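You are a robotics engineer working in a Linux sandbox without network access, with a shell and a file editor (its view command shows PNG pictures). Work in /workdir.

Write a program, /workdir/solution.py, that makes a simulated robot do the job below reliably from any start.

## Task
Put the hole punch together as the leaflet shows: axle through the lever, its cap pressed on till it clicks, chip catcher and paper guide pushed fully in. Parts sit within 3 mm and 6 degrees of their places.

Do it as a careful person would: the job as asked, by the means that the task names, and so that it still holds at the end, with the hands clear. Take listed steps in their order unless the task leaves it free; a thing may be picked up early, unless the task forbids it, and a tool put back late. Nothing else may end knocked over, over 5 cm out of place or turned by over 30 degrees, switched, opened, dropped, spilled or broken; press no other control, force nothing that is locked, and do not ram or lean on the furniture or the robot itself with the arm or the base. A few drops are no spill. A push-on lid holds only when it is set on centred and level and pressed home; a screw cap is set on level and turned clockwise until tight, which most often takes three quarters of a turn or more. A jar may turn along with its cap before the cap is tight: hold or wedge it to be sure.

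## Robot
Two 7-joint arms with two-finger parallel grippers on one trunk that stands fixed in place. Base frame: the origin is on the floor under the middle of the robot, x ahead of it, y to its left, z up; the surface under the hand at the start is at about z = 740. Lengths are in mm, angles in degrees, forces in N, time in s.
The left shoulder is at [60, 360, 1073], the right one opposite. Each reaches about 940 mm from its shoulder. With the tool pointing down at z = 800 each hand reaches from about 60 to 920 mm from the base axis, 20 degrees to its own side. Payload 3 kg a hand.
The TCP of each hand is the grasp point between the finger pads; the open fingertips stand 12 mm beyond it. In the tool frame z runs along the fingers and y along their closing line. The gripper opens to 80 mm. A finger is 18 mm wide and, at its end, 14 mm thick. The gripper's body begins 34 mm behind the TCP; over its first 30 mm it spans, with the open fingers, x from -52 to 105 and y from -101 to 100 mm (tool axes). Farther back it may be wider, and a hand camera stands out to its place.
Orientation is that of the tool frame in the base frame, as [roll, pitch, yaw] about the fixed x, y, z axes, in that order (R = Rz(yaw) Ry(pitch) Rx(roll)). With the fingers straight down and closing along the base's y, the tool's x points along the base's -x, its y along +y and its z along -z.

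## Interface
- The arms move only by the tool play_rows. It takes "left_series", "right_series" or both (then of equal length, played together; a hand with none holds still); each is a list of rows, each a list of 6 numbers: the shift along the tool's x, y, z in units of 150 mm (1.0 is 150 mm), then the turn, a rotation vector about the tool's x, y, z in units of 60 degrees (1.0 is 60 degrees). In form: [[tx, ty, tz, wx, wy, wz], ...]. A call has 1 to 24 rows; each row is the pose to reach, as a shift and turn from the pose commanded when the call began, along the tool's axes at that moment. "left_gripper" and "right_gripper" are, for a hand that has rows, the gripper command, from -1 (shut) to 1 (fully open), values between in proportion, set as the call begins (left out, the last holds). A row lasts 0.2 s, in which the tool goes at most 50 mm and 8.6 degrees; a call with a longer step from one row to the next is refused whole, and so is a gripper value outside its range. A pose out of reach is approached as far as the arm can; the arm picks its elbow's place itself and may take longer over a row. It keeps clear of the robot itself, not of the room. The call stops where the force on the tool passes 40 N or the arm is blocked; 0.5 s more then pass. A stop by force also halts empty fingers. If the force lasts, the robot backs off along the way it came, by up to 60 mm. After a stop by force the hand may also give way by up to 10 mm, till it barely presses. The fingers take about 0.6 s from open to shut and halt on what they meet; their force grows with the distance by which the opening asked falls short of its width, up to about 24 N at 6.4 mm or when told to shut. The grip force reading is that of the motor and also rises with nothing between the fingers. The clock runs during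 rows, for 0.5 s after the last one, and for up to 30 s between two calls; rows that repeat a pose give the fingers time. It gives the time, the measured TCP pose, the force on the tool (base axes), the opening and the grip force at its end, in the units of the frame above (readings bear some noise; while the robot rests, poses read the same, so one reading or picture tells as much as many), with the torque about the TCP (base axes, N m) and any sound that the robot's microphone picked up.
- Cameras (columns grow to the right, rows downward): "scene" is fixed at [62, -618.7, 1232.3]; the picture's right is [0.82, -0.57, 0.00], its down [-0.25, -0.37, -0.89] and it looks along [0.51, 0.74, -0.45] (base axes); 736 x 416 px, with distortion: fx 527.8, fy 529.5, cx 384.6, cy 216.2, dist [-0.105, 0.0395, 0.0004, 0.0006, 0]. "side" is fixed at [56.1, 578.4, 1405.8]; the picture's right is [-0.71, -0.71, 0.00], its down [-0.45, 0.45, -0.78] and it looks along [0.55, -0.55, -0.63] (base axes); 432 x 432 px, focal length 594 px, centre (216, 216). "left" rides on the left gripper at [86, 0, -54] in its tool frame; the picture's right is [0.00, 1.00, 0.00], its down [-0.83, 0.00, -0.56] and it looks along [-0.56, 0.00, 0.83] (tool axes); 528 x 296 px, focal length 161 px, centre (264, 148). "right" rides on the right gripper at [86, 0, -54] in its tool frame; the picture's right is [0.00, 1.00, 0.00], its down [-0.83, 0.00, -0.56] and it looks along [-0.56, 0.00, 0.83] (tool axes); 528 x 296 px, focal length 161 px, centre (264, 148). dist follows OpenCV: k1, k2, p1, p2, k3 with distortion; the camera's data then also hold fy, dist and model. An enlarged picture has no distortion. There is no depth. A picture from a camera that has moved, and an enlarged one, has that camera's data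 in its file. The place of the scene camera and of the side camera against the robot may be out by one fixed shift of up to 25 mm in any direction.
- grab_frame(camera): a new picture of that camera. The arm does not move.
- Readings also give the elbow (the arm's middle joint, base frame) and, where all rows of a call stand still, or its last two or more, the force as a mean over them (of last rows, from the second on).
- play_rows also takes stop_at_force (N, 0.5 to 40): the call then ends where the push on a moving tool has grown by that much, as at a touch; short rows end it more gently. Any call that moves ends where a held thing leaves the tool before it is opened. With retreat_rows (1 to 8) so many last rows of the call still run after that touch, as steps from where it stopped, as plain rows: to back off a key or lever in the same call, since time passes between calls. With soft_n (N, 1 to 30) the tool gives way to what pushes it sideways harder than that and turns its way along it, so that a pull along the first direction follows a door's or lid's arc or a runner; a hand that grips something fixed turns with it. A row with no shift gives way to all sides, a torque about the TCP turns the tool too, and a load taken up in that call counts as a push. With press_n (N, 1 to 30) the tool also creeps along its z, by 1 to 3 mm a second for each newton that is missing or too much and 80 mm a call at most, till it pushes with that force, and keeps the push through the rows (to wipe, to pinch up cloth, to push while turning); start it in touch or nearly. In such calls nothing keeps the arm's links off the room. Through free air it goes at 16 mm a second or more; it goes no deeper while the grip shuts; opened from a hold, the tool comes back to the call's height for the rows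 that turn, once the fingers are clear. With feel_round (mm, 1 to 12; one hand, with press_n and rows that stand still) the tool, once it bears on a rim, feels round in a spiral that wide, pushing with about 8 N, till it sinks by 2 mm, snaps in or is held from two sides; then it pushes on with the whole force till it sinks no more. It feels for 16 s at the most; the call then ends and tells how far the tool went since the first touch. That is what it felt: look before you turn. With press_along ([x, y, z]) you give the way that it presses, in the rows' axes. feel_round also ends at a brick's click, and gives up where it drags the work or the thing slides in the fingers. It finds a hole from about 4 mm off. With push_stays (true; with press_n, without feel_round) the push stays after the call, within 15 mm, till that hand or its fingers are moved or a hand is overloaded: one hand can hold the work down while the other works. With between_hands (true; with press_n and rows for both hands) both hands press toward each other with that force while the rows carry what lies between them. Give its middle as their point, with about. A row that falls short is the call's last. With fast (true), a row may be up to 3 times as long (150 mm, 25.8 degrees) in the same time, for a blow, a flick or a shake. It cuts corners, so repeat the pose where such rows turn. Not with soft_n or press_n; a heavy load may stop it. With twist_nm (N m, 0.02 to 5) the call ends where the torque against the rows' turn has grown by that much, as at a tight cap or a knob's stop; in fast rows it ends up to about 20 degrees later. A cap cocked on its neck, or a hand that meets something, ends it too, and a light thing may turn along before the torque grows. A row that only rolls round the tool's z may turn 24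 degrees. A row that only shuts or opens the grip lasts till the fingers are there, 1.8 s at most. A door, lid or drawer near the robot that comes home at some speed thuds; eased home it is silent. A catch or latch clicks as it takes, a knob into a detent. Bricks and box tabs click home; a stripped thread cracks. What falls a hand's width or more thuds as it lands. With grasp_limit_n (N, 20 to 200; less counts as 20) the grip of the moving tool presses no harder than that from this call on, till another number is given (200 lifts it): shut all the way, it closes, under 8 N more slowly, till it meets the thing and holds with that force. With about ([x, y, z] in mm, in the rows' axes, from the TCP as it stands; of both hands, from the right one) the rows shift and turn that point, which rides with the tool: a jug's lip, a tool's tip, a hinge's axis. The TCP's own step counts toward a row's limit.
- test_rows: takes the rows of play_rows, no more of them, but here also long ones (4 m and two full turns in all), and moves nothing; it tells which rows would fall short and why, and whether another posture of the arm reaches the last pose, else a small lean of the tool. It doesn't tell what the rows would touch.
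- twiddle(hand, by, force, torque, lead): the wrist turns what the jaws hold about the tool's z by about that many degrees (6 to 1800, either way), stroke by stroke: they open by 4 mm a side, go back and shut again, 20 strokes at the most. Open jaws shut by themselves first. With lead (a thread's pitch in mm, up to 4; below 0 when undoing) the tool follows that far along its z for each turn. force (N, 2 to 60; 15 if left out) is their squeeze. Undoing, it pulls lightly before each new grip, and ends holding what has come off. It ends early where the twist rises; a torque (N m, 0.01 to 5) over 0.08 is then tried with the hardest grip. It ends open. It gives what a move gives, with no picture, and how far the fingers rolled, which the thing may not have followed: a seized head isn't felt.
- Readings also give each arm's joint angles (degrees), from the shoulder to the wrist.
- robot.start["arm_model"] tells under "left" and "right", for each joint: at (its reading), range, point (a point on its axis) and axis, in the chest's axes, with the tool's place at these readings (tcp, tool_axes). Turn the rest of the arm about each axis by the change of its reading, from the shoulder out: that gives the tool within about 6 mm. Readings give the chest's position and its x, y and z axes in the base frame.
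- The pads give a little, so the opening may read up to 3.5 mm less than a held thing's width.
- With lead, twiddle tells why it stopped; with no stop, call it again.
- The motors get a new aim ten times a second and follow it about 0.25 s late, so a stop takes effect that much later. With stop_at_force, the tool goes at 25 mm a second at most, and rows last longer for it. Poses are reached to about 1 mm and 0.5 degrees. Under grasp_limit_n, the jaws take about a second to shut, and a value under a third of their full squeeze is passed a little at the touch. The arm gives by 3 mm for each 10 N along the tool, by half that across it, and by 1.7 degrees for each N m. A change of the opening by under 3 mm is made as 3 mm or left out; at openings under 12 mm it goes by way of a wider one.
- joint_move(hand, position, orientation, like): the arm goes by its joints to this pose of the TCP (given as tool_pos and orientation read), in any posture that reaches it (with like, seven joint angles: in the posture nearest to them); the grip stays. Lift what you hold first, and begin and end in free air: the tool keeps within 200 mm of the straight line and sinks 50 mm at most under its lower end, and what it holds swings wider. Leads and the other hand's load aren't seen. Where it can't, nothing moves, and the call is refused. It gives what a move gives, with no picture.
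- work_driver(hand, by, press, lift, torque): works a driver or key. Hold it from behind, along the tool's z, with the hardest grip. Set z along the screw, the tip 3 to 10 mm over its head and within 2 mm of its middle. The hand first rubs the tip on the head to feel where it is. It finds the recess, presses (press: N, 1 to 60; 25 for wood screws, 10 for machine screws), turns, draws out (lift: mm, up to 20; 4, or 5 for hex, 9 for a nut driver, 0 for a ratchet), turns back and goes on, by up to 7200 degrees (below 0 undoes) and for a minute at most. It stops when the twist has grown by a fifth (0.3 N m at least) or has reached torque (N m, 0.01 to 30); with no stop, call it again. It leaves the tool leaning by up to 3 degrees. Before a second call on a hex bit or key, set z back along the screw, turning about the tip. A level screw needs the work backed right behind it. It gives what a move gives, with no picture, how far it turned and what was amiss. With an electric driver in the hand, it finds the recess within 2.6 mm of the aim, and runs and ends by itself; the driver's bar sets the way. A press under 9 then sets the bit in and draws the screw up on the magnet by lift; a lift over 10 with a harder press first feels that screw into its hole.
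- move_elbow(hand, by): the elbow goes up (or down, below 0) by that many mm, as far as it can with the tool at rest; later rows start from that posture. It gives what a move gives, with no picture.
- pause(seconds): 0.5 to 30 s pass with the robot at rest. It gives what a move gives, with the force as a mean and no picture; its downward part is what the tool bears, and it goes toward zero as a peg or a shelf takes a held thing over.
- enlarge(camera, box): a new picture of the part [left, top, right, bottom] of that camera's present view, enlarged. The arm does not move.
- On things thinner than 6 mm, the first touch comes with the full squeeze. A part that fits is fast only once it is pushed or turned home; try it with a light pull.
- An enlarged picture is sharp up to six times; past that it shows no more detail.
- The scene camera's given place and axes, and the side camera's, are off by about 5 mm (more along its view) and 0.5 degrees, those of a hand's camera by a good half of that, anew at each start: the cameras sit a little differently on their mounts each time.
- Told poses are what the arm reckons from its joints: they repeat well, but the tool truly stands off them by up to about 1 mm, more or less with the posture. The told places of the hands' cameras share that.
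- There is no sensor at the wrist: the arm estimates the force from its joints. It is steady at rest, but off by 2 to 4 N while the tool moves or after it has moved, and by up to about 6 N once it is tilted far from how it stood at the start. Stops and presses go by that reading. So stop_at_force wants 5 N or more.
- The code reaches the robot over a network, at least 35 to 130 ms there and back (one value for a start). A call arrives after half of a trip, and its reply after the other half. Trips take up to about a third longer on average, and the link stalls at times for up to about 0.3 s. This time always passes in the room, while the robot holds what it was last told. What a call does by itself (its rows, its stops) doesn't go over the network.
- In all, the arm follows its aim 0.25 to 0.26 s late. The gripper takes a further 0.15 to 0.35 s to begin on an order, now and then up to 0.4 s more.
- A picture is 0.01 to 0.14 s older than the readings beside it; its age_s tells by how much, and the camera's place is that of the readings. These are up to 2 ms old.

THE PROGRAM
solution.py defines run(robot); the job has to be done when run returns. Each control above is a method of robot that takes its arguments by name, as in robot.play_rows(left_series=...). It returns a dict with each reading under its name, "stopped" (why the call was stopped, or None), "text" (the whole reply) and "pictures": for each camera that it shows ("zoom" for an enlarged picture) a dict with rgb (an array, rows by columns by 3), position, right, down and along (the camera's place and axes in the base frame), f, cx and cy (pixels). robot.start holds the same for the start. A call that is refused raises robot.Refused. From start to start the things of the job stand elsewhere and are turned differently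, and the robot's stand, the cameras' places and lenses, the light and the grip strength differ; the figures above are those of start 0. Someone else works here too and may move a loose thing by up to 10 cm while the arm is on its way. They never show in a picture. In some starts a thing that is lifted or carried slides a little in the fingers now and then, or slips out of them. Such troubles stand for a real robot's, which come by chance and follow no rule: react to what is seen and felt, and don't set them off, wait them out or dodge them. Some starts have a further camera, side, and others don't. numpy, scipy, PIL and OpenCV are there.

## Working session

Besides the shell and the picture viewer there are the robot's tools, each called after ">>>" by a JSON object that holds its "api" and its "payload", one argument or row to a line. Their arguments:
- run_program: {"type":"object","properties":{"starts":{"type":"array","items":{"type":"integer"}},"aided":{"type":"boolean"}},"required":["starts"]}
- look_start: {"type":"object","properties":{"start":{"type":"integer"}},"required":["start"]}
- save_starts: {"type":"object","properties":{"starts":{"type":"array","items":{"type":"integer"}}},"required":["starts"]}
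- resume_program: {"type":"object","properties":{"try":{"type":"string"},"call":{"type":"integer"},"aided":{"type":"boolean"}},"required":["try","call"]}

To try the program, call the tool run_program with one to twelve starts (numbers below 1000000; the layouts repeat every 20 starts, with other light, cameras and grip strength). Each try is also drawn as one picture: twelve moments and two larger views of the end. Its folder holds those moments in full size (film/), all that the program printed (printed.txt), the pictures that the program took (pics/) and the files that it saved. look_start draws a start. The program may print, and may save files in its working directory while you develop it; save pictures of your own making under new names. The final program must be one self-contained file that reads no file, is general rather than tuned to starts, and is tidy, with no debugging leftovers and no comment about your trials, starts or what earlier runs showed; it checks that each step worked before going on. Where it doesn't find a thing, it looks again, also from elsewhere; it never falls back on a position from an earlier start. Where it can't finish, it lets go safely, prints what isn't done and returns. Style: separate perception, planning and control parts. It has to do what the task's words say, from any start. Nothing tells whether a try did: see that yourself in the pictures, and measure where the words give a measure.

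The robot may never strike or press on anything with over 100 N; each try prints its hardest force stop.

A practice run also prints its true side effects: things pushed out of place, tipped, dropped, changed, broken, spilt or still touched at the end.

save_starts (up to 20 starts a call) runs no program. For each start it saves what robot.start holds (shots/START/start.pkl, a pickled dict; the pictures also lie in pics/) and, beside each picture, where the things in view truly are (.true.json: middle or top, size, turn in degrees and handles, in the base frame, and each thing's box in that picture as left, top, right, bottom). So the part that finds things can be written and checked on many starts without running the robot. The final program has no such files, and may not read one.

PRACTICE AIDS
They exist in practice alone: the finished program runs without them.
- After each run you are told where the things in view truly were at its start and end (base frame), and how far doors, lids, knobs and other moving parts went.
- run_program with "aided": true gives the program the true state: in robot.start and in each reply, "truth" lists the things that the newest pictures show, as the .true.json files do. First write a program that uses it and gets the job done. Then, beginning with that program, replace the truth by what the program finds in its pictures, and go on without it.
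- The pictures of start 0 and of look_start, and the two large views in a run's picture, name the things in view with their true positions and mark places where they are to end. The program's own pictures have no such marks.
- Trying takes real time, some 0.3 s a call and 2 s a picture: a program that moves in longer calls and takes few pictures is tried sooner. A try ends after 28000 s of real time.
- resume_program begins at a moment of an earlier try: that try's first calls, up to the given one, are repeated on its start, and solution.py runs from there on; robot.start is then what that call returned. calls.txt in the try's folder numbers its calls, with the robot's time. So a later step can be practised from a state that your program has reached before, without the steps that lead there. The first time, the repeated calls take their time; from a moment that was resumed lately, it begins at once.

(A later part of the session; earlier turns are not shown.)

>>> {"api": "run_program", "payload": {
  "starts": [200,201,202,204,205,207,208,209,210,211]
}}

```text
start 200: the program ran to its end; ended at 818 s after 415 calls; force stops 0; side effects: none; picture: runs/037_start200/film.png
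truly, at the start (base frame, mm): return spring middle [458.0, 116.0, 750.0], turned 160.0 degrees; punch pin middle [652.0, 136.0, 754.0], turned 15.0 degrees; return spring middle [654.0, -55.0, 758.0], turned 86.0 degrees; punch pin middle [536.0, -151.0, 754.0], turned 166.0 degrees; punch lever middle [660.0, 237.0, 771.0], turned -180.0 degrees; lever axle middle [704.0, -141.0, 766.0], turned -180.0 degrees; chip catcher middle [424.0, -195.0, 758.0], turned -166.0 degrees; paper guide middle [475.0, 296.0, 763.0], turned 10.0 degrees; axle cap middle [579.0, -219.0, 761.0], turned 146.0 degrees; punch frame middle [630.0, 35.0, 795.0], turned -90.0 degrees; teal t-shirt middle [562.0, 477.0, 784.0], its own corners (two of the hem, then the upper outer ends) [[570.0, 383.0, 743.0], [544.0, 487.0, 742.0], [691.0, 397.0, 752.0], [503.0, 408.0, 741.0]], the middle of its top edge [594.0, 587.0, 744.0], 12% lying open; punch kit board middle [600.0, 35.0, 754.0], turned -90.0 degrees
truly, at the end (base frame, mm): return spring middle [645.0, 76.0, 803.0], turned 141.0 degrees; punch pin middle [646.0, -3.0, 798.0], turned 105.0 degrees; return spring middle [646.0, -4.0, 803.0], turned 39.0 degrees; punch pin middle [645.0, 76.0, 798.0], turned 62.0 degrees; punch lever middle [623.0, 36.0, 837.0], turned -89.0 degrees; lever axle middle [704.0, -141.0, 766.0], turned -180.0 degrees; chip catcher middle [423.0, -195.0, 758.0], turned -166.0 degrees; paper guide middle [475.0, 296.0, 763.0], turned 10.0 degrees; axle cap middle [579.0, -219.0, 761.0], turned 146.0 degrees; teal t-shirt middle [562.0, 477.0, 784.0], its own corners (two of the hem, then the upper outer ends) [[570.0, 383.0, 743.0], [544.0, 487.0, 742.0], [691.0, 397.0, 752.0], [503.0, 408.0,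 741.0]], the middle of its top edge [594.0, 587.0, 744.0], 12% lying open
Setback: a move was refused: row 6 steps farther than a row can; nothing moved.

start 201: the program ran to its end; ended at 847 s after 438 calls; force stops 0; side effects: none; picture: runs/037_start201/film.png
truly, at the start (base frame, mm): return spring middle [583.0, 86.0, 758.0], turned 28.0 degrees; punch pin middle [737.0, 137.0, 754.0], turned -91.0 degrees; return spring middle [539.0, 73.0, 758.0], turned 50.0 degrees; punch pin middle [701.0, -182.0, 754.0], turned 179.0 degrees; punch lever middle [710.0, 236.0, 771.0], turned -180.0 degrees; lever axle middle [754.0, -142.0, 766.0], turned -180.0 degrees; chip catcher middle [612.0, -163.0, 761.0], turned -7.0 degrees; paper guide middle [540.0, 326.0, 762.0], turned -152.0 degrees; axle cap middle [629.0, -219.0, 761.0], turned 146.0 degrees; punch kit board middle [650.0, 35.0, 754.0], turned -90.0 degrees; punch frame middle [680.0, 35.0, 795.0], turned -90.0 degrees; teal t-shirt middle [612.0, 477.0, 784.0], its own corners (two of the hem, then the upper outer ends) [[620.0, 383.0, 743.0], [594.0, 487.0, 742.0], [741.0, 396.0, 752.0], [553.0, 408.0, 741.0]], the middle of its top edge [644.0, 587.0, 744.0], 12% lying open
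truly, at the end (base frame, mm): return spring middle [696.0, 75.0, 803.0], turned -134.0 degrees; punch pin middle [695.0, -4.0, 798.0], turned 158.0 degrees; return spring middle [695.0, -4.0, 803.0], turned -94.0 degrees; punch pin middle [695.0, 76.0, 798.0], turned 66.0 degrees; punch lever middle [673.0, 35.0, 837.0], turned -90.0 degrees; lever axle middle [754.0, -141.0, 766.0], turned -180.0 degrees; chip catcher middle [612.0, -163.0, 761.0], turned -7.0 degrees; paper guide middle [540.0, 327.0, 762.0], turned -152.0 degrees; axle cap middle [629.0, -219.0, 761.0], turned 146.0 degrees; teal t-shirt middle [612.0, 477.0, 784.0], its own corners (two of the hem, then the upper outer ends) [[620.0, 383.0, 743.0], [594.0, 487.0, 742.0], [741.0, 396.0, 752.0], [553.0, 408.0, 741.0]], the middle of its top edge [644.0, 587.0, 744.0], 12% lying open
Setback: a move was refused: row 6 steps farther than a row can; nothing moved.

start 202: the program ran to its end; ended at 389 s after 192 calls; force stops 0; side effects: none; picture: runs/037_start202/film.png
truly, at the start (base frame, mm): return spring middle [670.0, 130.0, 758.0], turned -89.0 degrees; punch pin middle [463.0, 33.0, 750.0], turned -117.0 degrees; return spring middle [590.0, 133.0, 758.0], turned 90.0 degrees; punch pin middle [435.0, -23.0, 746.0], turned -50.0 degrees; punch lever middle [660.0, 237.0, 771.0], turned -180.0 degrees; lever axle middle [704.0, -141.0, 766.0], turned -180.0 degrees; chip catcher middle [464.0, -140.0, 760.0], turned -100.0 degrees; paper guide middle [504.0, 306.0, 762.0], turned -28.0 degrees; axle cap middle [579.0, -219.0, 761.0], turned 146.0 degrees; teal t-shirt middle [562.0, 477.0, 784.0], its own corners (two of the hem, then the upper outer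 ends) [[570.0, 383.0, 743.0], [544.0, 487.0, 742.0], [691.0, 397.0, 752.0], [503.0, 408.0, 741.0]], the middle of its top edge [594.0, 587.0, 744.0], 12% lying open; punch frame middle [630.0, 35.0, 795.0], turned -90.0 degrees; punch kit board middle [600.0, 35.0, 754.0], turned -90.0 degrees
truly, at the end (base frame, mm): return spring middle [644.0, -6.0, 803.0], turned 1.0 degrees; punch pin middle [463.0, 33.0, 750.0], turned -117.0 degrees; return spring middle [646.0, 75.0, 803.0], turned 70.0 degrees; punch pin middle [435.0, -23.0, 746.0], turned -50.0 degrees; punch lever middle [660.0, 237.0, 771.0], turned -180.0 degrees; lever axle middle [704.0, -141.0, 766.0], turned -180.0 degrees; chip catcher middle [464.0, -140.0, 760.0], turned -100.0 degrees; paper guide middle [504.0, 306.0, 762.0], turned -28.0 degrees; axle cap middle [579.0, -219.0, 761.0], turned 146.0 degrees; teal t-shirt middle [562.0, 477.0, 784.0], its own corners (two of the hem, then the upper outer ends) [[570.0, 383.0, 743.0], [544.0, 487.0, 742.0], [691.0, 397.0, 752.0], [503.0, 408.0, 741.0]], the middle of its top edge [594.0, 587.0, 744.0], 12% lying open
Setback: a move was refused: row 6 steps farther than a row can; nothing moved.

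start 204: the program ran to its end; ended at 1192 s after 541 calls; force stops 0; side effects: none; picture: runs/037_start204/film.png
truly, at the start (base frame, mm): return spring middle [529.0, -30.0, 758.0], turned -38.0 degrees; punch pin middle [713.0, -98.0, 754.0], turned -105.0 degrees; return spring middle [690.0, 87.0, 758.0], turned -172.0 degrees; punch pin middle [623.0, -316.0, 750.0], turned 3.0 degrees; punch lever middle [710.0, 186.0, 771.0], turned -180.0 degrees; lever axle middle [754.0, -192.0, 766.0], turned -180.0 degrees; chip catcher middle [503.0, -265.0, 757.0], turned 87.0 degrees; paper guide middle [504.0, 187.0, 761.0], turned -4.0 degrees; axle cap middle [629.0, -269.0, 761.0], turned 146.0 degrees; punch frame middle [680.0, -15.0, 795.0], turned -90.0 degrees; punch kit board middle [650.0, -15.0, 754.0], turned -90.0 degrees; hole punch leaflet middle [940.0, 59.0, 873.0], turned -89.0 degrees; teal t-shirt middle [612.0, 427.0, 784.0], its own corners (two of the hem, then the upper outer ends) [[620.0, 333.0, 743.0], [594.0, 437.0, 742.0], [741.0, 346.0, 752.0], [553.0, 358.0, 741.0]], the middle of its top edge [644.0, 537.0, 744.0], 12% lying open
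truly, at the end (base frame, mm): return spring middle [694.0, -56.0, 803.0], turned -2.0 degrees; punch pin middle [695.0, 25.0, 799.0], turned -116.0 degrees; return spring middle [695.0, 25.0, 803.0], turned -99.0 degrees; punch pin middle [698.0, -18.0, 776.0], turned 37.0 degrees; punch lever middle [710.0, 186.0, 771.0], turned -180.0 degrees; lever axle middle [754.0, -192.0, 766.0], turned -180.0 degrees; chip catcher middle [503.0, -265.0, 757.0], turned 87.0 degrees; paper guide middle [504.0, 187.0, 761.0], turned -4.0 degrees; axle cap middle [629.0, -269.0, 761.0], turned 146.0 degrees; teal t-shirt middle [612.0, 427.0, 784.0], its own corners (two of the hem, then the upper outer ends) [[620.0, 333.0, 743.0], [594.0, 437.0, 742.0], [741.0, 346.0, 752.0], [553.0, 358.0, 741.0]], the middle of its top edge [644.0, 537.0, 744.0], 12% lying open
Setback: the pin did not come up.
Setback: practice drop.
Setback: a move was stopped: stopped in row 5 (left hand): the held thing left the tool; the commanded pose is now the measured one.
Setback: a move was stopped: stopped in row 9 (left hand): the held thing left the tool; the commanded pose is now the measured one.
Setback: the pin cannot be gripped.
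Setback: the pin cannot be gripped.
Not done: pin

start 205: the program ran to its end; ended at 2356 s after 1361 calls; force stops 0; side effects: none; picture: runs/037_start205/film.png
truly, at the start (base frame, mm): return spring middle [741.0, 120.0, 750.0], turned 125.0 degrees; punch pin middle [663.0, -138.0, 754.0], turned -107.0 degrees; return spring middle [653.0, -210.0, 758.0], turned -22.0 degrees; punch pin middle [580.0, -91.0, 754.0], turned -70.0 degrees; punch lever middle [660.0, 262.0, 760.0], turned -54.0 degrees; lever axle middle [704.0, -141.0, 766.0], turned -180.0 degrees; chip catcher middle [596.0, -328.0, 753.0], turned 52.0 degrees; paper guide middle [527.0, 230.0, 762.0], turned -105.0 degrees; axle cap middle [579.0, -219.0, 761.0], turned 146.0 degrees; punch frame middle [630.0, 35.0, 795.0], turned -90.0 degrees; punch kit board middle [600.0, 35.0, 754.0], turned -90.0 degrees; hole punch leaflet middle [897.0, 76.0, 873.0], turned -92.0 degrees; teal t-shirt middle [562.0, 477.0, 784.0], its own corners (two of the hem, then the upper outer ends) [[570.0, 383.0, 743.0], [544.0, 487.0, 742.0], [691.0, 397.0, 752.0], [503.0, 408.0, 741.0]], the middle of its top edge [594.0, 587.0, 744.0], 12% lying open
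truly, at the end (base frame, mm): return spring middle [645.0, -5.0, 803.0], turned 124.0 degrees; punch pin middle [646.0, -4.0, 798.0], turned 116.0 degrees; return spring middle [646.0, 75.0, 803.0], turned 157.0 degrees; punch pin middle [646.0, 75.0, 798.0], turned 97.0 degrees; punch lever middle [624.0, 35.0, 837.0], turned -90.0 degrees; lever axle middle [688.0, 33.0, 826.0], turned -180.0 degrees; chip catcher middle [596.0, -328.0, 753.0], turned 52.0 degrees; paper guide middle [527.0, 230.0, 762.0], turned -105.0 degrees; axle cap middle [633.0, 31.0, 847.0], turned -91.0 degrees; teal t-shirt middle [562.0, 477.0, 784.0], its own corners (two of the hem, then the upper outer ends) [[570.0, 383.0, 743.0], [544.0, 487.0, 742.0], [691.0, 397.0, 752.0], [503.0, 408.0, 741.0]], the middle of its top edge [594.0, 587.0, 744.0], 12% lying open
truly, parts that move: clipboard clip turns from 0 (shut) to 30 (open) degrees: -0 at the start, -0 to -0 on the way, -0 at the end
Setback: practice drop.
Setback: no cap is to be found.
Setback: no cap is to be found.
Setback: no cap is to be found.
Setback: no cap is to be found.
Setback: no cap is to be found.
Not done: cap

start 207: the program ran to its end; ended at 837 s after 452 calls; force stops 0; side effects: none; picture: runs/037_start207/film.png
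truly, at the start (base frame, mm): return spring middle [503.0, 94.0, 747.0], turned 92.0 degrees; punch pin middle [551.0, 76.0, 754.0], turned 73.0 degrees; return spring middle [505.0, 168.0, 747.0], turned -90.0 degrees; punch pin middle [613.0, -149.0, 754.0], turned 34.0 degrees; punch lever middle [691.0, 252.0, 771.0], turned -51.0 degrees; lever axle middle [754.0, -141.0, 766.0], turned -180.0 degrees; chip catcher middle [444.0, -18.0, 753.0], turned -34.0 degrees; paper guide middle [560.0, 232.0, 762.0], turned -90.0 degrees; axle cap middle [629.0, -219.0, 761.0], turned 146.0 degrees; teal t-shirt middle [612.0, 477.0, 784.0], its own corners (two of the hem, then the upper outer ends) [[620.0, 383.0, 743.0], [594.0, 487.0, 742.0], [741.0, 397.0, 752.0], [553.0, 408.0, 741.0]], the middle of its top edge [644.0, 587.0, 744.0], 12% lying open; punch frame middle [680.0, 35.0, 795.0], turned -90.0 degrees; punch kit board middle [650.0, 35.0, 754.0], turned -90.0 degrees; hole punch leaflet middle [922.0, -48.0, 873.0], turned -83.0 degrees
truly, at the end (base frame, mm): return spring middle [696.0, -4.0, 803.0], turned -40.0 degrees; punch pin middle [697.0, 76.0, 798.0], turned 81.0 degrees; return spring middle [696.0, 76.0, 803.0], turned 94.0 degrees; punch pin middle [696.0, -3.0, 798.0], turned 85.0 degrees; punch lever middle [675.0, 36.0, 837.0], turned -90.0 degrees; lever axle middle [738.0, 34.0, 826.0], turned -180.0 degrees; chip catcher middle [444.0, -18.0, 753.0], turned -34.0 degrees; paper guide middle [560.0, 232.0, 762.0], turned -90.0 degrees; axle cap middle [629.0, -219.0, 761.0], turned 146.0 degrees; teal t-shirt middle [612.0, 477.0, 784.0], its own corners (two of the hem, then the upper outer ends) [[620.0, 383.0, 743.0],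 [594.0, 487.0, 742.0], [741.0, 397.0, 752.0], [553.0, 408.0, 741.0]], the middle of its top edge [644.0, 587.0, 744.0], 12% lying open
Setback: practice drop.

start 208: the program ran to its end; ended at 1199 s after 610 calls; force stops 0; side effects: none; picture: runs/037_start208/film.png
truly, at the start (base frame, mm): return spring middle [660.0, 187.0, 758.0], turned -174.0 degrees; punch pin middle [468.0, 170.0, 751.0], turned 75.0 degrees; return spring middle [451.0, 234.0, 747.0], turned 92.0 degrees; punch pin middle [449.0, -100.0, 746.0], turned -54.0 degrees; punch lever middle [660.0, 286.0, 771.0], turned -180.0 degrees; lever axle middle [704.0, -92.0, 766.0], turned -180.0 degrees; chip catcher middle [374.0, -21.0, 753.0], turned -156.0 degrees; paper guide middle [520.0, 398.0, 754.0], turned 172.0 degrees; axle cap middle [579.0, -169.0, 761.0], turned 146.0 degrees; punch kit board middle [600.0, 85.0, 754.0], turned -90.0 degrees; punch frame middle [630.0, 85.0, 795.0], turned -90.0 degrees; teal t-shirt middle [562.0, 527.0, 784.0], its own corners (two of the hem, then the upper outer ends) [[570.0, 433.0, 743.0], [544.0, 537.0, 742.0], [691.0, 446.0, 752.0], [503.0, 458.0, 741.0]], the middle of its top edge [594.0, 637.0, 744.0], 12% lying open; hole punch leaflet middle [882.0, 15.0, 873.0], turned -86.0 degrees
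truly, at the end (base frame, mm): return spring middle [649.0, 45.0, 803.0], turned -64.0 degrees; punch pin middle [648.0, 124.0, 798.0], turned 76.0 degrees; return spring middle [648.0, 124.0, 803.0], turned 96.0 degrees; punch pin middle [649.0, 44.0, 798.0], turned 138.0 degrees; punch lever middle [626.0, 84.0, 837.0], turned -89.0 degrees; lever axle middle [689.0, 82.0, 826.0], turned -179.0 degrees; chip catcher middle [648.0, 73.0, 765.0], turned -89.0 degrees; paper guide middle [520.0, 398.0, 754.0], turned 172.0 degrees; axle cap middle [688.0, 156.0, 826.0], turned -179.0 degrees; teal t-shirt middle [562.0, 527.0, 784.0], its own corners (two of the hem, then the upper outer ends) [[570.0, 433.0, 743.0], [544.0, 537.0, 742.0], [691.0, 446.0, 752.0], [503.0, 458.0, 741.0]], the middle of its top edge [594.0, 637.0, 744.0], 12% lying open
Setback: practice drop.

start 209: the program ran to its end; ended at 1396 s after 698 calls; force stops 0; side effects: none; picture: runs/037_start209/film.png
truly, at the start (base frame, mm): return spring middle [645.0, 134.0, 758.0], turned 3.0 degrees; punch pin middle [653.0, -107.0, 754.0], turned 30.0 degrees; return spring middle [458.0, 112.0, 750.0], turned 8.0 degrees; punch pin middle [606.0, -105.0, 754.0], turned 73.0 degrees; punch lever middle [647.0, 253.0, 760.0], turned -41.0 degrees; lever axle middle [704.0, -142.0, 766.0], turned -180.0 degrees; chip catcher middle [352.0, -35.0, 753.0], turned 113.0 degrees; paper guide middle [463.0, 282.0, 762.0], turned 165.0 degrees; axle cap middle [579.0, -219.0, 761.0], turned 146.0 degrees; punch frame middle [630.0, 35.0, 795.0], turned -90.0 degrees; teal t-shirt middle [562.0, 477.0, 784.0], its own corners (two of the hem, then the upper outer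 ends) [[570.0, 383.0, 743.0], [544.0, 487.0, 742.0], [691.0, 396.0, 752.0], [503.0, 408.0, 741.0]], the middle of its top edge [594.0, 587.0, 744.0], 12% lying open; hole punch leaflet middle [904.0, -31.0, 873.0], turned -87.0 degrees; punch kit board middle [600.0, 35.0, 754.0], turned -90.0 degrees
truly, at the end (base frame, mm): return spring middle [646.0, 0.0, 803.0], turned 95.0 degrees; punch pin middle [649.0, 79.0, 798.0], turned 43.0 degrees; return spring middle [649.0, 79.0, 803.0], turned -158.0 degrees; punch pin middle [645.0, 0.0, 798.0], turned 139.0 degrees; punch lever middle [625.0, 40.0, 837.0], turned -92.0 degrees; lever axle middle [688.0, 35.0, 826.0], turned 177.0 degrees; chip catcher middle [646.0, 28.0, 765.0], turned -93.0 degrees; paper guide middle [590.0, 84.0, 766.0], turned -92.0 degrees; axle cap middle [691.0, 109.0, 826.0], turned 177.0 degrees; teal t-shirt middle [562.0, 477.0, 784.0], its own corners (two of the hem, then the upper outer ends) [[570.0, 383.0, 743.0], [544.0, 487.0, 742.0], [691.0, 396.0, 752.0], [503.0, 408.0, 741.0]], the middle of its top edge [594.0, 587.0, 744.0], 12% lying open
Setback: a move was stopped: stopped in row 8 (right hand): the held thing left the tool; the commanded pose is now the measured one.
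Setback: a move was refused: row 2 steps farther than a row can; nothing moved.

start 210: the program ran to its end; ended at 1467 s after 705 calls; force stops 0; side effects: none; picture: runs/037_start210/film.png
truly, at the start (base frame, mm): return spring middle [721.0, 71.0, 758.0], turned 11.0 degrees; punch pin middle [771.0, -297.0, 754.0], turned -100.0 degrees; return spring middle [646.0, 142.0, 758.0], turned -81.0 degrees; punch pin middle [684.0, -144.0, 754.0], turned 57.0 degrees; punch lever middle [760.0, 186.0, 771.0], turned -180.0 degrees; lever axle middle [804.0, -192.0, 766.0], turned -180.0 degrees; chip catcher middle [447.0, -43.0, 753.0], turned -89.0 degrees; paper guide middle [607.0, 228.0, 762.0], turned 144.0 degrees; axle cap middle [679.0, -269.0, 761.0], turned 146.0 degrees; teal t-shirt middle [662.0, 427.0, 784.0], its own corners (two of the hem, then the upper outer ends) [[670.0, 333.0, 743.0], [644.0, 437.0, 742.0], [791.0, 346.0, 752.0], [603.0, 358.0, 741.0]], the middle of its top edge [694.0, 537.0, 744.0], 12% lying open; punch kit board middle [700.0, -15.0, 754.0], turned -90.0 degrees; punch frame middle [730.0, -15.0, 795.0], turned -90.0 degrees
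truly, at the end (base frame, mm): return spring middle [745.0, -55.0, 803.0], turned 82.0 degrees; punch pin middle [771.0, -297.0, 754.0], turned -100.0 degrees; return spring middle [718.0, 3.0, 777.0], turned -158.0 degrees; punch pin middle [684.0, -144.0, 754.0], turned 57.0 degrees; punch lever middle [760.0, 186.0, 771.0], turned -180.0 degrees; lever axle middle [804.0, -192.0, 766.0], turned -180.0 degrees; chip catcher middle [447.0, -43.0, 753.0], turned -89.0 degrees; paper guide middle [607.0, 228.0, 762.0], turned 144.0 degrees; axle cap middle [679.0, -269.0, 761.0], turned 146.0 degrees; teal t-shirt middle [662.0, 427.0, 784.0], its own corners (two of the hem, then the upper outer ends) [[670.0, 333.0, 743.0], [644.0, 437.0, 742.0], [791.0, 346.0, 752.0], [603.0, 358.0, 741.0]], the middle of its top edge [694.0, 537.0, 744.0], 12% lying open
truly, parts that move: clipboard clip turns from 0 (shut) to 30 (open) degrees: -0 at the start, -0 to -0 on the way, -0 at the end
Setback: a move was stopped: stopped in row 12 (right hand): the held thing left the tool; the commanded pose is now the measured one.
Setback: no spring is to be found.
Setback: the spring is no longer there.
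Setback: the spring is no longer there.
Setback: the spring is not gripped.
Setback: no spring is to be found.
Not done: spring, pin, pin

start 211: the program ran to its end; ended at 341 s after 174 calls; force stops 0; side effects: none; picture: runs/037_start211/film.png
truly, at the start (base frame, mm): return spring middle [500.0, 24.0, 758.0], turned 141.0 degrees; punch pin middle [458.0, 120.0, 746.0], turned -5.0 degrees; return spring middle [510.0, -23.0, 758.0], turned 44.0 degrees; punch pin middle [571.0, -115.0, 754.0], turned 78.0 degrees; punch lever middle [680.0, 188.0, 760.0], turned -9.0 degrees; lever axle middle [704.0, -191.0, 766.0], turned -180.0 degrees; chip catcher middle [639.0, -257.0, 761.0], turned 84.0 degrees; paper guide middle [511.0, 182.0, 762.0], turned -169.0 degrees; axle cap middle [579.0, -269.0, 761.0], turned 146.0 degrees; teal t-shirt middle [562.0, 427.0, 784.0], its own corners (two of the hem, then the upper outer ends) [[570.0, 333.0, 743.0], [544.0, 437.0, 742.0], [691.0, 347.0, 752.0], [503.0, 358.0, 741.0]], the middle of its top edge [594.0, 537.0, 744.0], 12% lying open; punch frame middle [630.0, -15.0, 795.0], turned -90.0 degrees; punch kit board middle [600.0, -15.0, 754.0], turned -90.0 degrees
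truly, at the end (base frame, mm): return spring middle [646.0, -55.0, 803.0], turned 31.0 degrees; punch pin middle [458.0, 120.0, 746.0], turned -5.0 degrees; return spring middle [646.0, 25.0, 803.0], turned 169.0 degrees; punch pin middle [571.0, -115.0, 754.0], turned 78.0 degrees; punch lever middle [680.0, 188.0, 760.0], turned -9.0 degrees; lever axle middle [704.0, -191.0, 766.0], turned -180.0 degrees; chip catcher middle [639.0, -257.0, 761.0], turned 84.0 degrees; paper guide middle [511.0, 182.0, 762.0], turned -169.0 degrees; axle cap middle [579.0, -269.0, 761.0], turned 146.0 degrees; teal t-shirt middle [562.0, 427.0, 784.0], its own corners (two of the hem, then the upper outer ends) [[570.0, 333.0, 743.0], [544.0, 437.0, 742.0], [691.0, 347.0, 752.0], [503.0, 358.0, 741.0]], the middle of its top edge [594.0, 537.0, 744.0], 12% lying open
Setback: a move was refused: row 6 steps farther than a row can; nothing moved.
```

```bash
cd /workdir/dev; wc -l src/*.py; cat drop.py
```

```text
   107 src/00_geometry.py
   150 src/10_shapes.py
   170 src/12_parts.py
   390 src/20_edges.py
    58 src/21_camera.py
   124 src/22_scene.py
   351 src/24_search.py
    85 src/30_kinematics.py
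    90 src/32_clearance.py
   276 src/34_grasps.py
   122 src/36_routes.py
   167 src/40_arm.py
   185 src/50_cell.py
   406 src/60_job.py
  2681 total
# practice only: lets a part fall on its way to the frame, to rehearse the recovery
_DROPS = {200: ('lever', 1, 0), 201: ('lever', 1, 45), 202: ('spring', 2, 30), 204: ('pin', 1, 35), 205: ('cap', 1, -1), 207: ('axle', 1, 40),
          208: ('catcher', 1, 60), 209: ('guide', 1, 40), 210: ('pin', 2, 0), 211: ('spring', 1, 8)}
_D = _DROPS.get(int(os.getcwd().split('start')[-1])) if 'start' in os.getcwd() else ('lever', 1, 45)
if _D:
    STEPS = STEPS[:STEPS.index(_D[0]) + 1]; SETBACKS = 6
    _travel0 = Cell.travel; _DONE = []
    def _travel(c, arm, target, *a, **k):
        if not _DONE and c.carried and c.carried[1].arm is arm and c.carried[1].seat and c.carried[0].kind == _D[0] and len(c.scene.fitted(_D[0])) == _D[1] - 1:
            poses = plan_route(arm, Terrain(c.scene), target)
            if poses:
                _DONE.append(1)
                fine = [p for s, e in zip([arm.tool] + poses, poses) for p in between(s, e, 8)]
                far = np.array([np.linalg.norm((p - target)[:2, 3]) for p in fine])
                i = np.argmax(far <= _D[2] + 0.5) if _D[2] >= 0 else np.argmin([np.linalg.norm((p - c.scene.frame)[:2, 3]) for p in fine])
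                c.follow(arm, fine[:i:3] + [fine[i]])
                _say('DROP', _D, apply(inverse(c.scene.frame) @ arm.tool @ arm.load.pose, arm.load.shape.middle))
                arm.jaws(arm.opening + 12); arm.shift(25 * Z); arm.jaws(0)
                raise Setback('practice drop')
        return _travel0(c, arm, target, *a, **k)
    Cell.travel = _travel
```

```bash
cd /workdir/dev; cat src/60_job.py
```

```text
# ======================================================================================================================
# The job
# ======================================================================================================================

STEPS = ("spring", "pin", "lever", "axle", "cap", "catcher", "guide")
ON_BOARD, SLIDING = (3, 3, 1.2, 0.15, 0.15, 1), (0.6, 0.6, 0.4, 0.05, 0.05, 0.3)
GIVE = 0.55
HOME = 1.8
SETBACKS = 14
PECKS = [(0, 0, 0), (0, 0, 1.8), (0, 0, -1.8), (1.6, 0, 0), (-1.6, 0, 0)]


class Assembly(Cell):
    """Picks the parts up and fits them. `frame` is the frame as the last close pictures showed it."""

    def __init__(self, robot):
        super().__init__(robot)
        self.frame = self.carried = self.last_sight = self.watcher = None
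        self.last_seen, self.sightings = np.zeros(3), []

    # ---- Taking and leaving

    def pick(self, thing, plan):
        """Grips a part and lifts it, unless a last look shows it to lie the other way round."""
        arm, scene = plan.arm, self.scene
        self.park(arm.other)
        target = plan.origin @ plan.grasp
        up = unit(Z - target[:3, 1] * target[2, 1])
        arm.jaws(plan.width + SLACK + 1)
        self.travel(arm, shifted(target, 35 * up))
        view = self.picture(arm, cube(apply(thing.pose, thing.shape.corners), 6))
        body = Body(thing.shape, plan.origin, (1.5, 1.5, 0.05 if thing.kind in ROUND else 1, 0.2, 0.2, 2))
        if body.outline(view).lengths.sum() > 30:
            body.search([view], (5, 5, 0, 0, 0, 0), np.ones(6), 1, 0.2)
            if body.share(refine([view], [body], (1.5, 1, 0.7), view.station)) < 0.12:
                raise Setback(f"the {thing.kind} is no longer there")
        thing.pose = right_way_round([view], body.pose, body.pose) if thing.kind == "cap" else body.pose
        if thing.pose is not body.pose:
            return
        target = body.pose @ plan.grasp
        arm.line(shifted(target, 20 * up))
        stopped = arm.reach(target, 5, stop_at_force=8)
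        if gap(arm.tool, target)[0] > 2.5:
            arm.shunned.append(target)
            if stopped:
                tips = fingers_shape(round(arm.opening)).skin(1.5)
                scene.bumps = np.vstack([scene.bumps, apply(arm.tool, tips[tips[:, 2] > 11])])
            raise Setback(f"the fingers do not get down to the {thing.kind}")
        grip = inverse(shifted(target, (arm.tool - target)[:3, 3])) @ body.pose
        grip[1, 3] = inverse(plan.grasp)[1, 3]
        arm.jaws(0)
        if not plan.narrowest < arm.opening < plan.width + 2:
            arm.jaws(plan.width + SLACK)
            raise Setback(f"the {thing.kind} is not gripped")
        scene.things.remove(thing)
        scene.forgive()
        arm.load, self.carried = Body(thing.shape, grip, IN_HAND, arm.hand), (thing, plan)
        self.last_sight, self.sightings = self.picture(arm, cube(apply(arm.tool @ grip, thing.shape.corners), 15)), []
        if arm.shift(30 * Z, 8):
            raise Setback(f"the {thing.kind} did not come up")

    def let_go(self):
        thing, plan = self.carried
        arm = plan.arm
        thing.pose = arm.tool @ arm.load.pose
        self.scene.things.append(thing)
        self.carried = arm.load = arm.way_out = None
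        arm.jaws(plan.width + SLACK - 2)
        arm.shift(40 * Z, 10)

    def put_down(self, target):
        arm = self.carried[1].arm
        self.travel(arm, shifted(target, 20 * Z))
        arm.line(shifted(target, 0.3 * Z), 3, stop_at_force=6)
        self.let_go()

    def make_room(self, thing):
        """Slides the frame away from a part that lies too close to it to be gripped."""
        drag = plan_drag(self.scene, self.arms, thing)
        if drag is None:
            if len(self.scene.bumps):
                self.scene.forgive()
            else:
                self.scene.dismiss(thing)
            raise Setback(f"the {thing.kind} cannot be gripped")
        arm, tool, shift = drag
        self.park(arm.other)
        arm.jaws(WALL_OPENING)
        self.travel(arm, shifted(tool, 40 * Z))
        arm.way_out = arm.tool
        if arm.reach(tool, 5, stop_at_force=8):
            raise Setback("the fingers do not get down to the frame")
        arm.jaws(0)
        arm.shift(shift, 3, stop_at_force=14)
        arm.jaws(WALL_OPENING)
        self.scene.move_frame(shifted(self.scene.frame, (arm.tool - tool)[:3, 3]))
        arm.way_out = shifted(arm.tool, 40 * Z)

    # ---- Fitting

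    def track_frame(self, views, trusted, again=False):
        """Fits the frame to close pictures, and returns them with their cameras corrected."""
        self.frame = Body(SHAPES["frame"], *((self.frame.pose, SLIDING) if again else (self.scene.frame, ON_BOARD)))
        self.frame.search(views, (14, 14, 0, 0, 0, 4.5), np.full(6, 1.5), 1.5, 0.5 if again else 0.05)
        views = refine(views if again else register(views, self.frame, trusted), [self.frame], (3, 2, 1.2), trusted)
        if self.frame.share(views) < 0.22:
            raise Setback("the frame is not where it was")
        before = [place for _, place in self.scene.solids()]
        self.scene.move_frame(self.frame.pose)
        for view in views:
            view.blockers = [item for item in view.blockers if not any(item[1] is old for old in before)] + self.scene.solids()
        return views

    def measure(self, arm, views, again=False):
        """Fits the frame and the part in the hand to pictures of both, of which the first is that hand's own.

        When it is done again, the other hand has not moved since, and its camera's pose is known from the last time.
        """
        for view in views:
            if again and view.station is not arm.station:
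                view.camera = self.watcher
        views = self.track_frame(views, arm.station, again)
        (thing, plan), load, expected, fits = self.carried, arm.load, arm.load.pose, []
        slid = load.has_slid(self.last_sight, views[0])
        earlier, frame = [] if slid else self.sightings, self.frame.pose
        for slip in (0.02 if again else 0.4, 1, 2.5)[:2 + slid]:
            for load.pose, load.spreads in grip_guesses(thing.kind, load, expected, views, slip, not again):
                self.frame.pose = frame
                corrected = refine(views, [self.frame, load], (2, 1.5, 1, 0.7, 0.5), arm.station)
                borne_out, length = load.support(corrected)
                merit = (borne_out + 0.35 * length * load.share(earlier)) / (1 + 0.1 * slip)
                merit -= (slip >= 1) * (20 if again or not slid else 3)
                fits.append((merit, borne_out / length, load.pose, self.frame.pose, corrected))
        _, share, load.pose, self.frame.pose, views = max(fits, key=lambda fit: fit[0])
        self.last_sight, self.watcher = views[0], views[-1].camera
        self.sightings = earlier if again and not slid else views
        if slid and share < 0.13 and not again:
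            load.pose = expected
            raise Setback(f"the {thing.kind} is not in the hand as it should be")
        if slid and pad_insets(apply(load.pose, plan.contact)).max() < 1.5:
            raise Setback(f"the {thing.kind} is about to slip out of the fingers")

    def tool_on(self, place, like=None):
        """The tool pose that holds the carried part at a pose on the frame."""
        thing, plan = self.carried
        return tool_for(thing.kind, plan.arm.load.pose, self.frame.pose @ place, plan.arm.tool if like is None else like)

    def tool_at(self, distance, like=None):
        """The tool pose that holds the carried part at a distance from home."""
        return self.tool_on(self.carried[1].seat.before(distance), like)

    def line_up(self):
        """Takes the carried part through the stages of its seat with both cameras on it; tells whether it went in."""
        thing, plan = self.carried
        arm, helper, seat = plan.arm, plan.arm.other, plan.seat
        self.frame = Body(SHAPES["frame"], self.scene.frame, ON_BOARD)
        focus = apply(self.frame.pose, seat.mouth(helper.side))

        def pictures(camera):
            held = apply(arm.tool @ arm.load.pose, thing.shape.corners)
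            if thing.kind in ("spring", "pin"):
                zones = [np.vstack([held, cube(focus, 32)])]
            elif camera is arm:
                zones = [np.vstack([held, cube(focus, 50)])]
            else:
                zones = [np.vstack([held, cube([focus, apply(self.frame.pose, 30 * Z)], 45)]), cube(focus, 28)]
            return [self.picture(camera, zone) for zone in zones]

        self.travel(arm, self.tool_at(seat.stages[0], plan.goal @ plan.grasp))
        views = pictures(arm)
        subjects = [(self.frame.shape, self.frame.pose, 35), (thing.shape, arm.tool @ arm.load.pose, 65)]
        for _ in self.tour(helper, focus, subjects, 190, [views[0].camera[:3, 3]], self.frame.pose[:3, :3] @ seat.way):
            views += pictures(helper)
        self.measure(arm, views)
        last = self.tool_at(plan.short)
        if gap(arm.load.pose, inverse(plan.grasp))[1] > 8 and np.isinf(Terrain(self.scene).hand_costs(last, plan.width + 6)[0]):
            raise Setback(f"the {thing.kind} has slid in the fingers")
        arm.way_out = self.tool_at(seat.stages[0])
        for stage, nearer in zip(seat.stages, seat.stages[1:]):
            enough = max(nearer, seat.fall)
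            arm.reach(self.tool_at(stage))
            for place in seat.path(stage, nearer):
                stopped = arm.reach(self.tool_on(place), 4, stop_at_force=8)
                if stopped and gap(arm.tool, self.tool_at(nearer))[0] > enough - nearer + 2:
                    return False
            self.measure(arm, pictures(arm) + pictures(helper), again=True)
            if seat.offsets(inverse(self.frame.pose) @ arm.tool @ arm.load.pose)[0] > enough + 3:
                return False
        return self.feed_in() if seat.brace else True

    def feed_in(self):
        """Slides the carried part into the frame while the other hand holds against it; tells whether it went in.

        If its tip meets the wall, it is tried a little higher, lower and to the sides.
        """
        plan = self.carried[1]
        arm, seat, grip = plan.arm, plan.seat, plan.arm.load.pose
        force = 6 if self.carried[0].kind == "axle" else 12
        arm.reach(self.tool_at(seat.stages[-1]))
        self.brace(arm.other, seat, self.tool_at(plan.short))
        for offset in PECKS:
            arm.load.pose = with_tip_moved(grip, arm.tool[:3, :3].T @ self.frame.pose[:3, :3] @ offset)
            start = self.tool_at(seat.stages[-1])
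            arm.reach(start)
            stopped = arm.line(self.tool_at(seat.stages[-1] - 22), 1, stop_at_force=force)
            if not stopped or gap(arm.tool, start)[0] > 19:
                return True
            arm.line(start)
        arm.load.pose = grip
        return False

    def insert(self):
        """Takes the carried part to its seat and lets it go there."""
        thing, plan = self.carried
        arm, seat = plan.arm, plan.seat
        if not any(self.line_up() for _ in range(3)):
            raise Setback(f"the {thing.kind} does not go in")
        if plan.short:
            arm.line(self.tool_at(plan.short), 5, stop_at_force=15)
        elif seat.brace:
            thing.clicked = self.push(arm, self.tool_at(0), seat)
        self.let_go()
        thing.seat, thing.short = seat, max(seat.offsets(inverse(self.frame.pose) @ thing.pose)[0] - seat.fall, 0)
        self.scene.move_frame(self.frame.pose)

    def touch(self, arm, point, direction, opening, short, without=(), other_goal=None):
        """Brings the fingertips to a distance from where they would bear on an upright face, and returns that pose."""
        other = arm.other
        goals = np.array([other.tool, other.tool if other_goal is None else other_goal])
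        other_balls = other.kinematics.balls(other.kinematics.solve(goals, other.angles)[0])
        target = plan_touch(arm, Terrain(self.scene, without), point, direction, opening, other_balls)
        if target is None:
            raise Setback("there is no room for the fingers")
        arm.withdraw()
        arm.jaws(opening)
        self.travel(arm, shifted(target, -(short + 10) * direction))
        arm.way_out = arm.tool
        arm.reach(shifted(target, -short * direction), 3, stop_at_force=8)
        return target

    def brace(self, arm, seat, other_goal=None):
        point, opening = seat.brace
        against = -self.frame.pose[:3, :3] @ seat.way
        self.touch(arm, apply(self.frame.pose, point), against, opening, 0.5, other_goal=other_goal)

    def push(self, arm, home, seat):
        """Pushes toward the tool pose at which a part is home, and on against the other hand; tells whether it clicked."""
        way = self.frame.pose[:3, :3] @ seat.way
        arm.line(shifted(home, -6 * way), 8, stop_at_force=17)
        clicked, give = arm.clicked(), GIVE * seat.force * way
        return arm.press((home - arm.tool)[:3, 3] + give, -give, seat.force) or clicked

    def press_home(self, thing):
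        """Pushes a part that sticks out of the frame with the fingertips, while the other hand holds against it."""
        seat = thing.seat
        arm = next(arm for arm in self.arms if arm.hand in seat.hands)
        end = apply(self.frame.pose @ seat.pose, GRIPS[thing.kind][0][0][:3, 3] * (0, 1, 1) + thing.shape.corners[:, 0].max() * X)
        self.park(arm)
        self.brace(arm.other, seat)
        home = self.touch(arm, end, self.frame.pose[:3, :3] @ seat.way, 0, max(thing.short, 0) + 3, [thing])
        thing.clicked = self.push(arm, home, seat) or thing.clicked
        thing.short = 0.0
        for hand in (arm, arm.other):
            hand.withdraw()

    def examine(self, thing, least_share=0.22, looks=2):
        """Looks whether a fitted part is on its seat and how far from home; if it is not, it counts as loose."""
        scene, seat, eyes = self.scene, thing.seat, []
        depths = np.arange(-1, 2) if thing.kind == "spring" else np.arange(-6, max(seat.stages[:3][-1], thing.short + 10))
        for _ in range(looks):
            end = apply(thing.pose, GRIPS[thing.kind][0][0][:3, 3])
            arm = self.nearer_arm(end)
            mouth = apply(scene.frame, seat.mouth(arm.side))
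            subjects = [(thing.shape, thing.pose, 50), (SHAPES["frame"], scene.frame, 50)]
            zone = np.vstack([cube(mouth, 40), cube(end, 25)])
            views = self.two_views(arm, (mouth + end) / 2, subjects, zone, 190, eyes)
            views = self.track_frame(views, views[0].station)
            body = Body(thing.shape, self.frame.pose @ seat.pose, (1, 1, 1, 1.5, 1.5, 1.5))
            body.choose(views, np.array([self.frame.pose @ seat.before(depth) for depth in depths]), 1.2,
                        np.exp(-0.2 * np.minimum(np.abs(depths - thing.short) / 5, 1)))
            thing.share = body.share(refine(views, [body], (2, 1.5, 1, 0.7), views[0].station))
            short, aside = seat.offsets(inverse(self.frame.pose) @ body.pose)
            if thing.share > least_share and aside < 3 and (seat.brace or thing.kind == "spring" or abs(short) < 2.8):
                thing.short = short if seat.brace else 0.0
                thing.pose = self.frame.pose @ seat.before(thing.short)
                return
            eyes = [view.camera[:3, 3] for view in views]
        thing.seat, thing.pose = None, body.pose
        raise Setback(f"the {thing.kind} is not on its seat")

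    def secure(self, thing):
        """Checks a fitted part, and presses it home if it is to be pushed and is not."""
        self.examine(thing)
        for presses in range(3):
            silent = thing.kind == "cap" and not thing.clicked and not presses
            if not thing.seat.brace or (thing.short < HOME and not silent):
                return
            self.press_home(thing)
            self.examine(thing)
        if thing.short >= HOME:
            raise Setback(f"the {thing.kind} does not go home")

    def fell_into_place(self, kind):
        """Looks whether a part that was lost sits on a free seat."""
        for seat in self.scene.free_seats(kind):
            thing = Thing(kind, self.scene.frame @ seat.pose)
            thing.seat = seat
            self.scene.things.append(thing)
            try:
                self.examine(thing, 0.3, 1)
            except Setback:
                self.scene.things.remove(thing)
            else:
                self.secure(thing)
                return True
        return False

    def locate(self, kind):
        """A loose part of this kind, seen from close by, or None if it turns out to be on its seat."""
        thing = self.confirm(kind)
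        if thing is None:
            self.survey()
            thing = self.confirm(kind)
        if thing is None and self.fell_into_place(kind):
            return None
        for spot in hiding_places(self.scene, self.last_seen):
            if thing is None:
                self.search_at(spot, kind)
                thing = self.confirm(kind)
        if thing is None:
            self.scene.forgive()
            raise Setback(f"no {kind} is to be found")
        return thing

    def fit(self, kind):
        """Takes a part one leg of its way: to its seat, or to a place where it can be gripped better."""
        thing = self.locate(kind)
        if thing is None:
            return
        self.last_seen = thing.middle
        plan = plan_transfer(self.scene, self.arms, thing, self.scene.free_seats(kind))
        if plan is None:
            self.make_room(thing)
            return
        self.pick(thing, plan)
        if self.carried and plan.seat:
            self.insert()
            self.secure(thing)
        elif self.carried:
            self.put_down(plan_rest(self.scene, plan.arm, kind) if plan.goal is None else plan.goal @ plan.grasp)

    # ---- The whole job

    def clear_hands(self):
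        """Puts down what is carried and takes both hands away."""
        if self.carried:
            thing, plan = self.carried
            if plan.arm.opening < plan.narrowest:
                self.carried = plan.arm.load = None
                self.last_seen = plan.arm.tool[:3, 3]
            plan.arm.withdraw()
            self.park(plan.arm.other)
            if self.carried:
                self.put_down(plan_rest(self.scene, plan.arm, thing.kind))
        for arm in sorted(self.arms, key=lambda arm: -arm.tool[2, 3]):
            self.park(arm)

    def missing(self):
        return [kind for kind in STEPS for _ in range(KIT[kind] - len(self.scene.fitted(kind)))]

    def work(self):
        """Takes stock, checks the parts that nothing holds in yet, and fits the rest."""
        if self.scene.board is not None:
            self.clear_hands()
        self.survey()
        step = STEPS.index((self.missing() or STEPS[-1:])[0])
        for kind in STEPS[max(step - 1, 0):step + 1]:
            for thing in self.scene.fitted(kind):
                self.secure(thing)
        for _ in range(3 * len(self.missing())):
            if self.missing():
                self.fit(self.missing()[0])
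        self.clear_hands()

    def give_up(self):
        """Lets go of everything as safely as can be, and tells what is left to do."""
        for _ in range(3 * (self.scene.board is not None)):
            with contextlib.suppress(Setback):
                self.clear_hands()
        short = [thing.kind for thing in self.scene.things if thing.seat and thing.seat.brace and thing.short >= HOME]
        print("Not done:", ", ".join(short + self.missing()) or "the last check")


def run(robot):
    assembly = Assembly(robot)
    for _ in range(SETBACKS):
        try:
            assembly.work()
        except Setback as setback:
            print(f"Setback: {setback}.")
        else:
            if not assembly.missing():
                return
    assembly.give_up()
```

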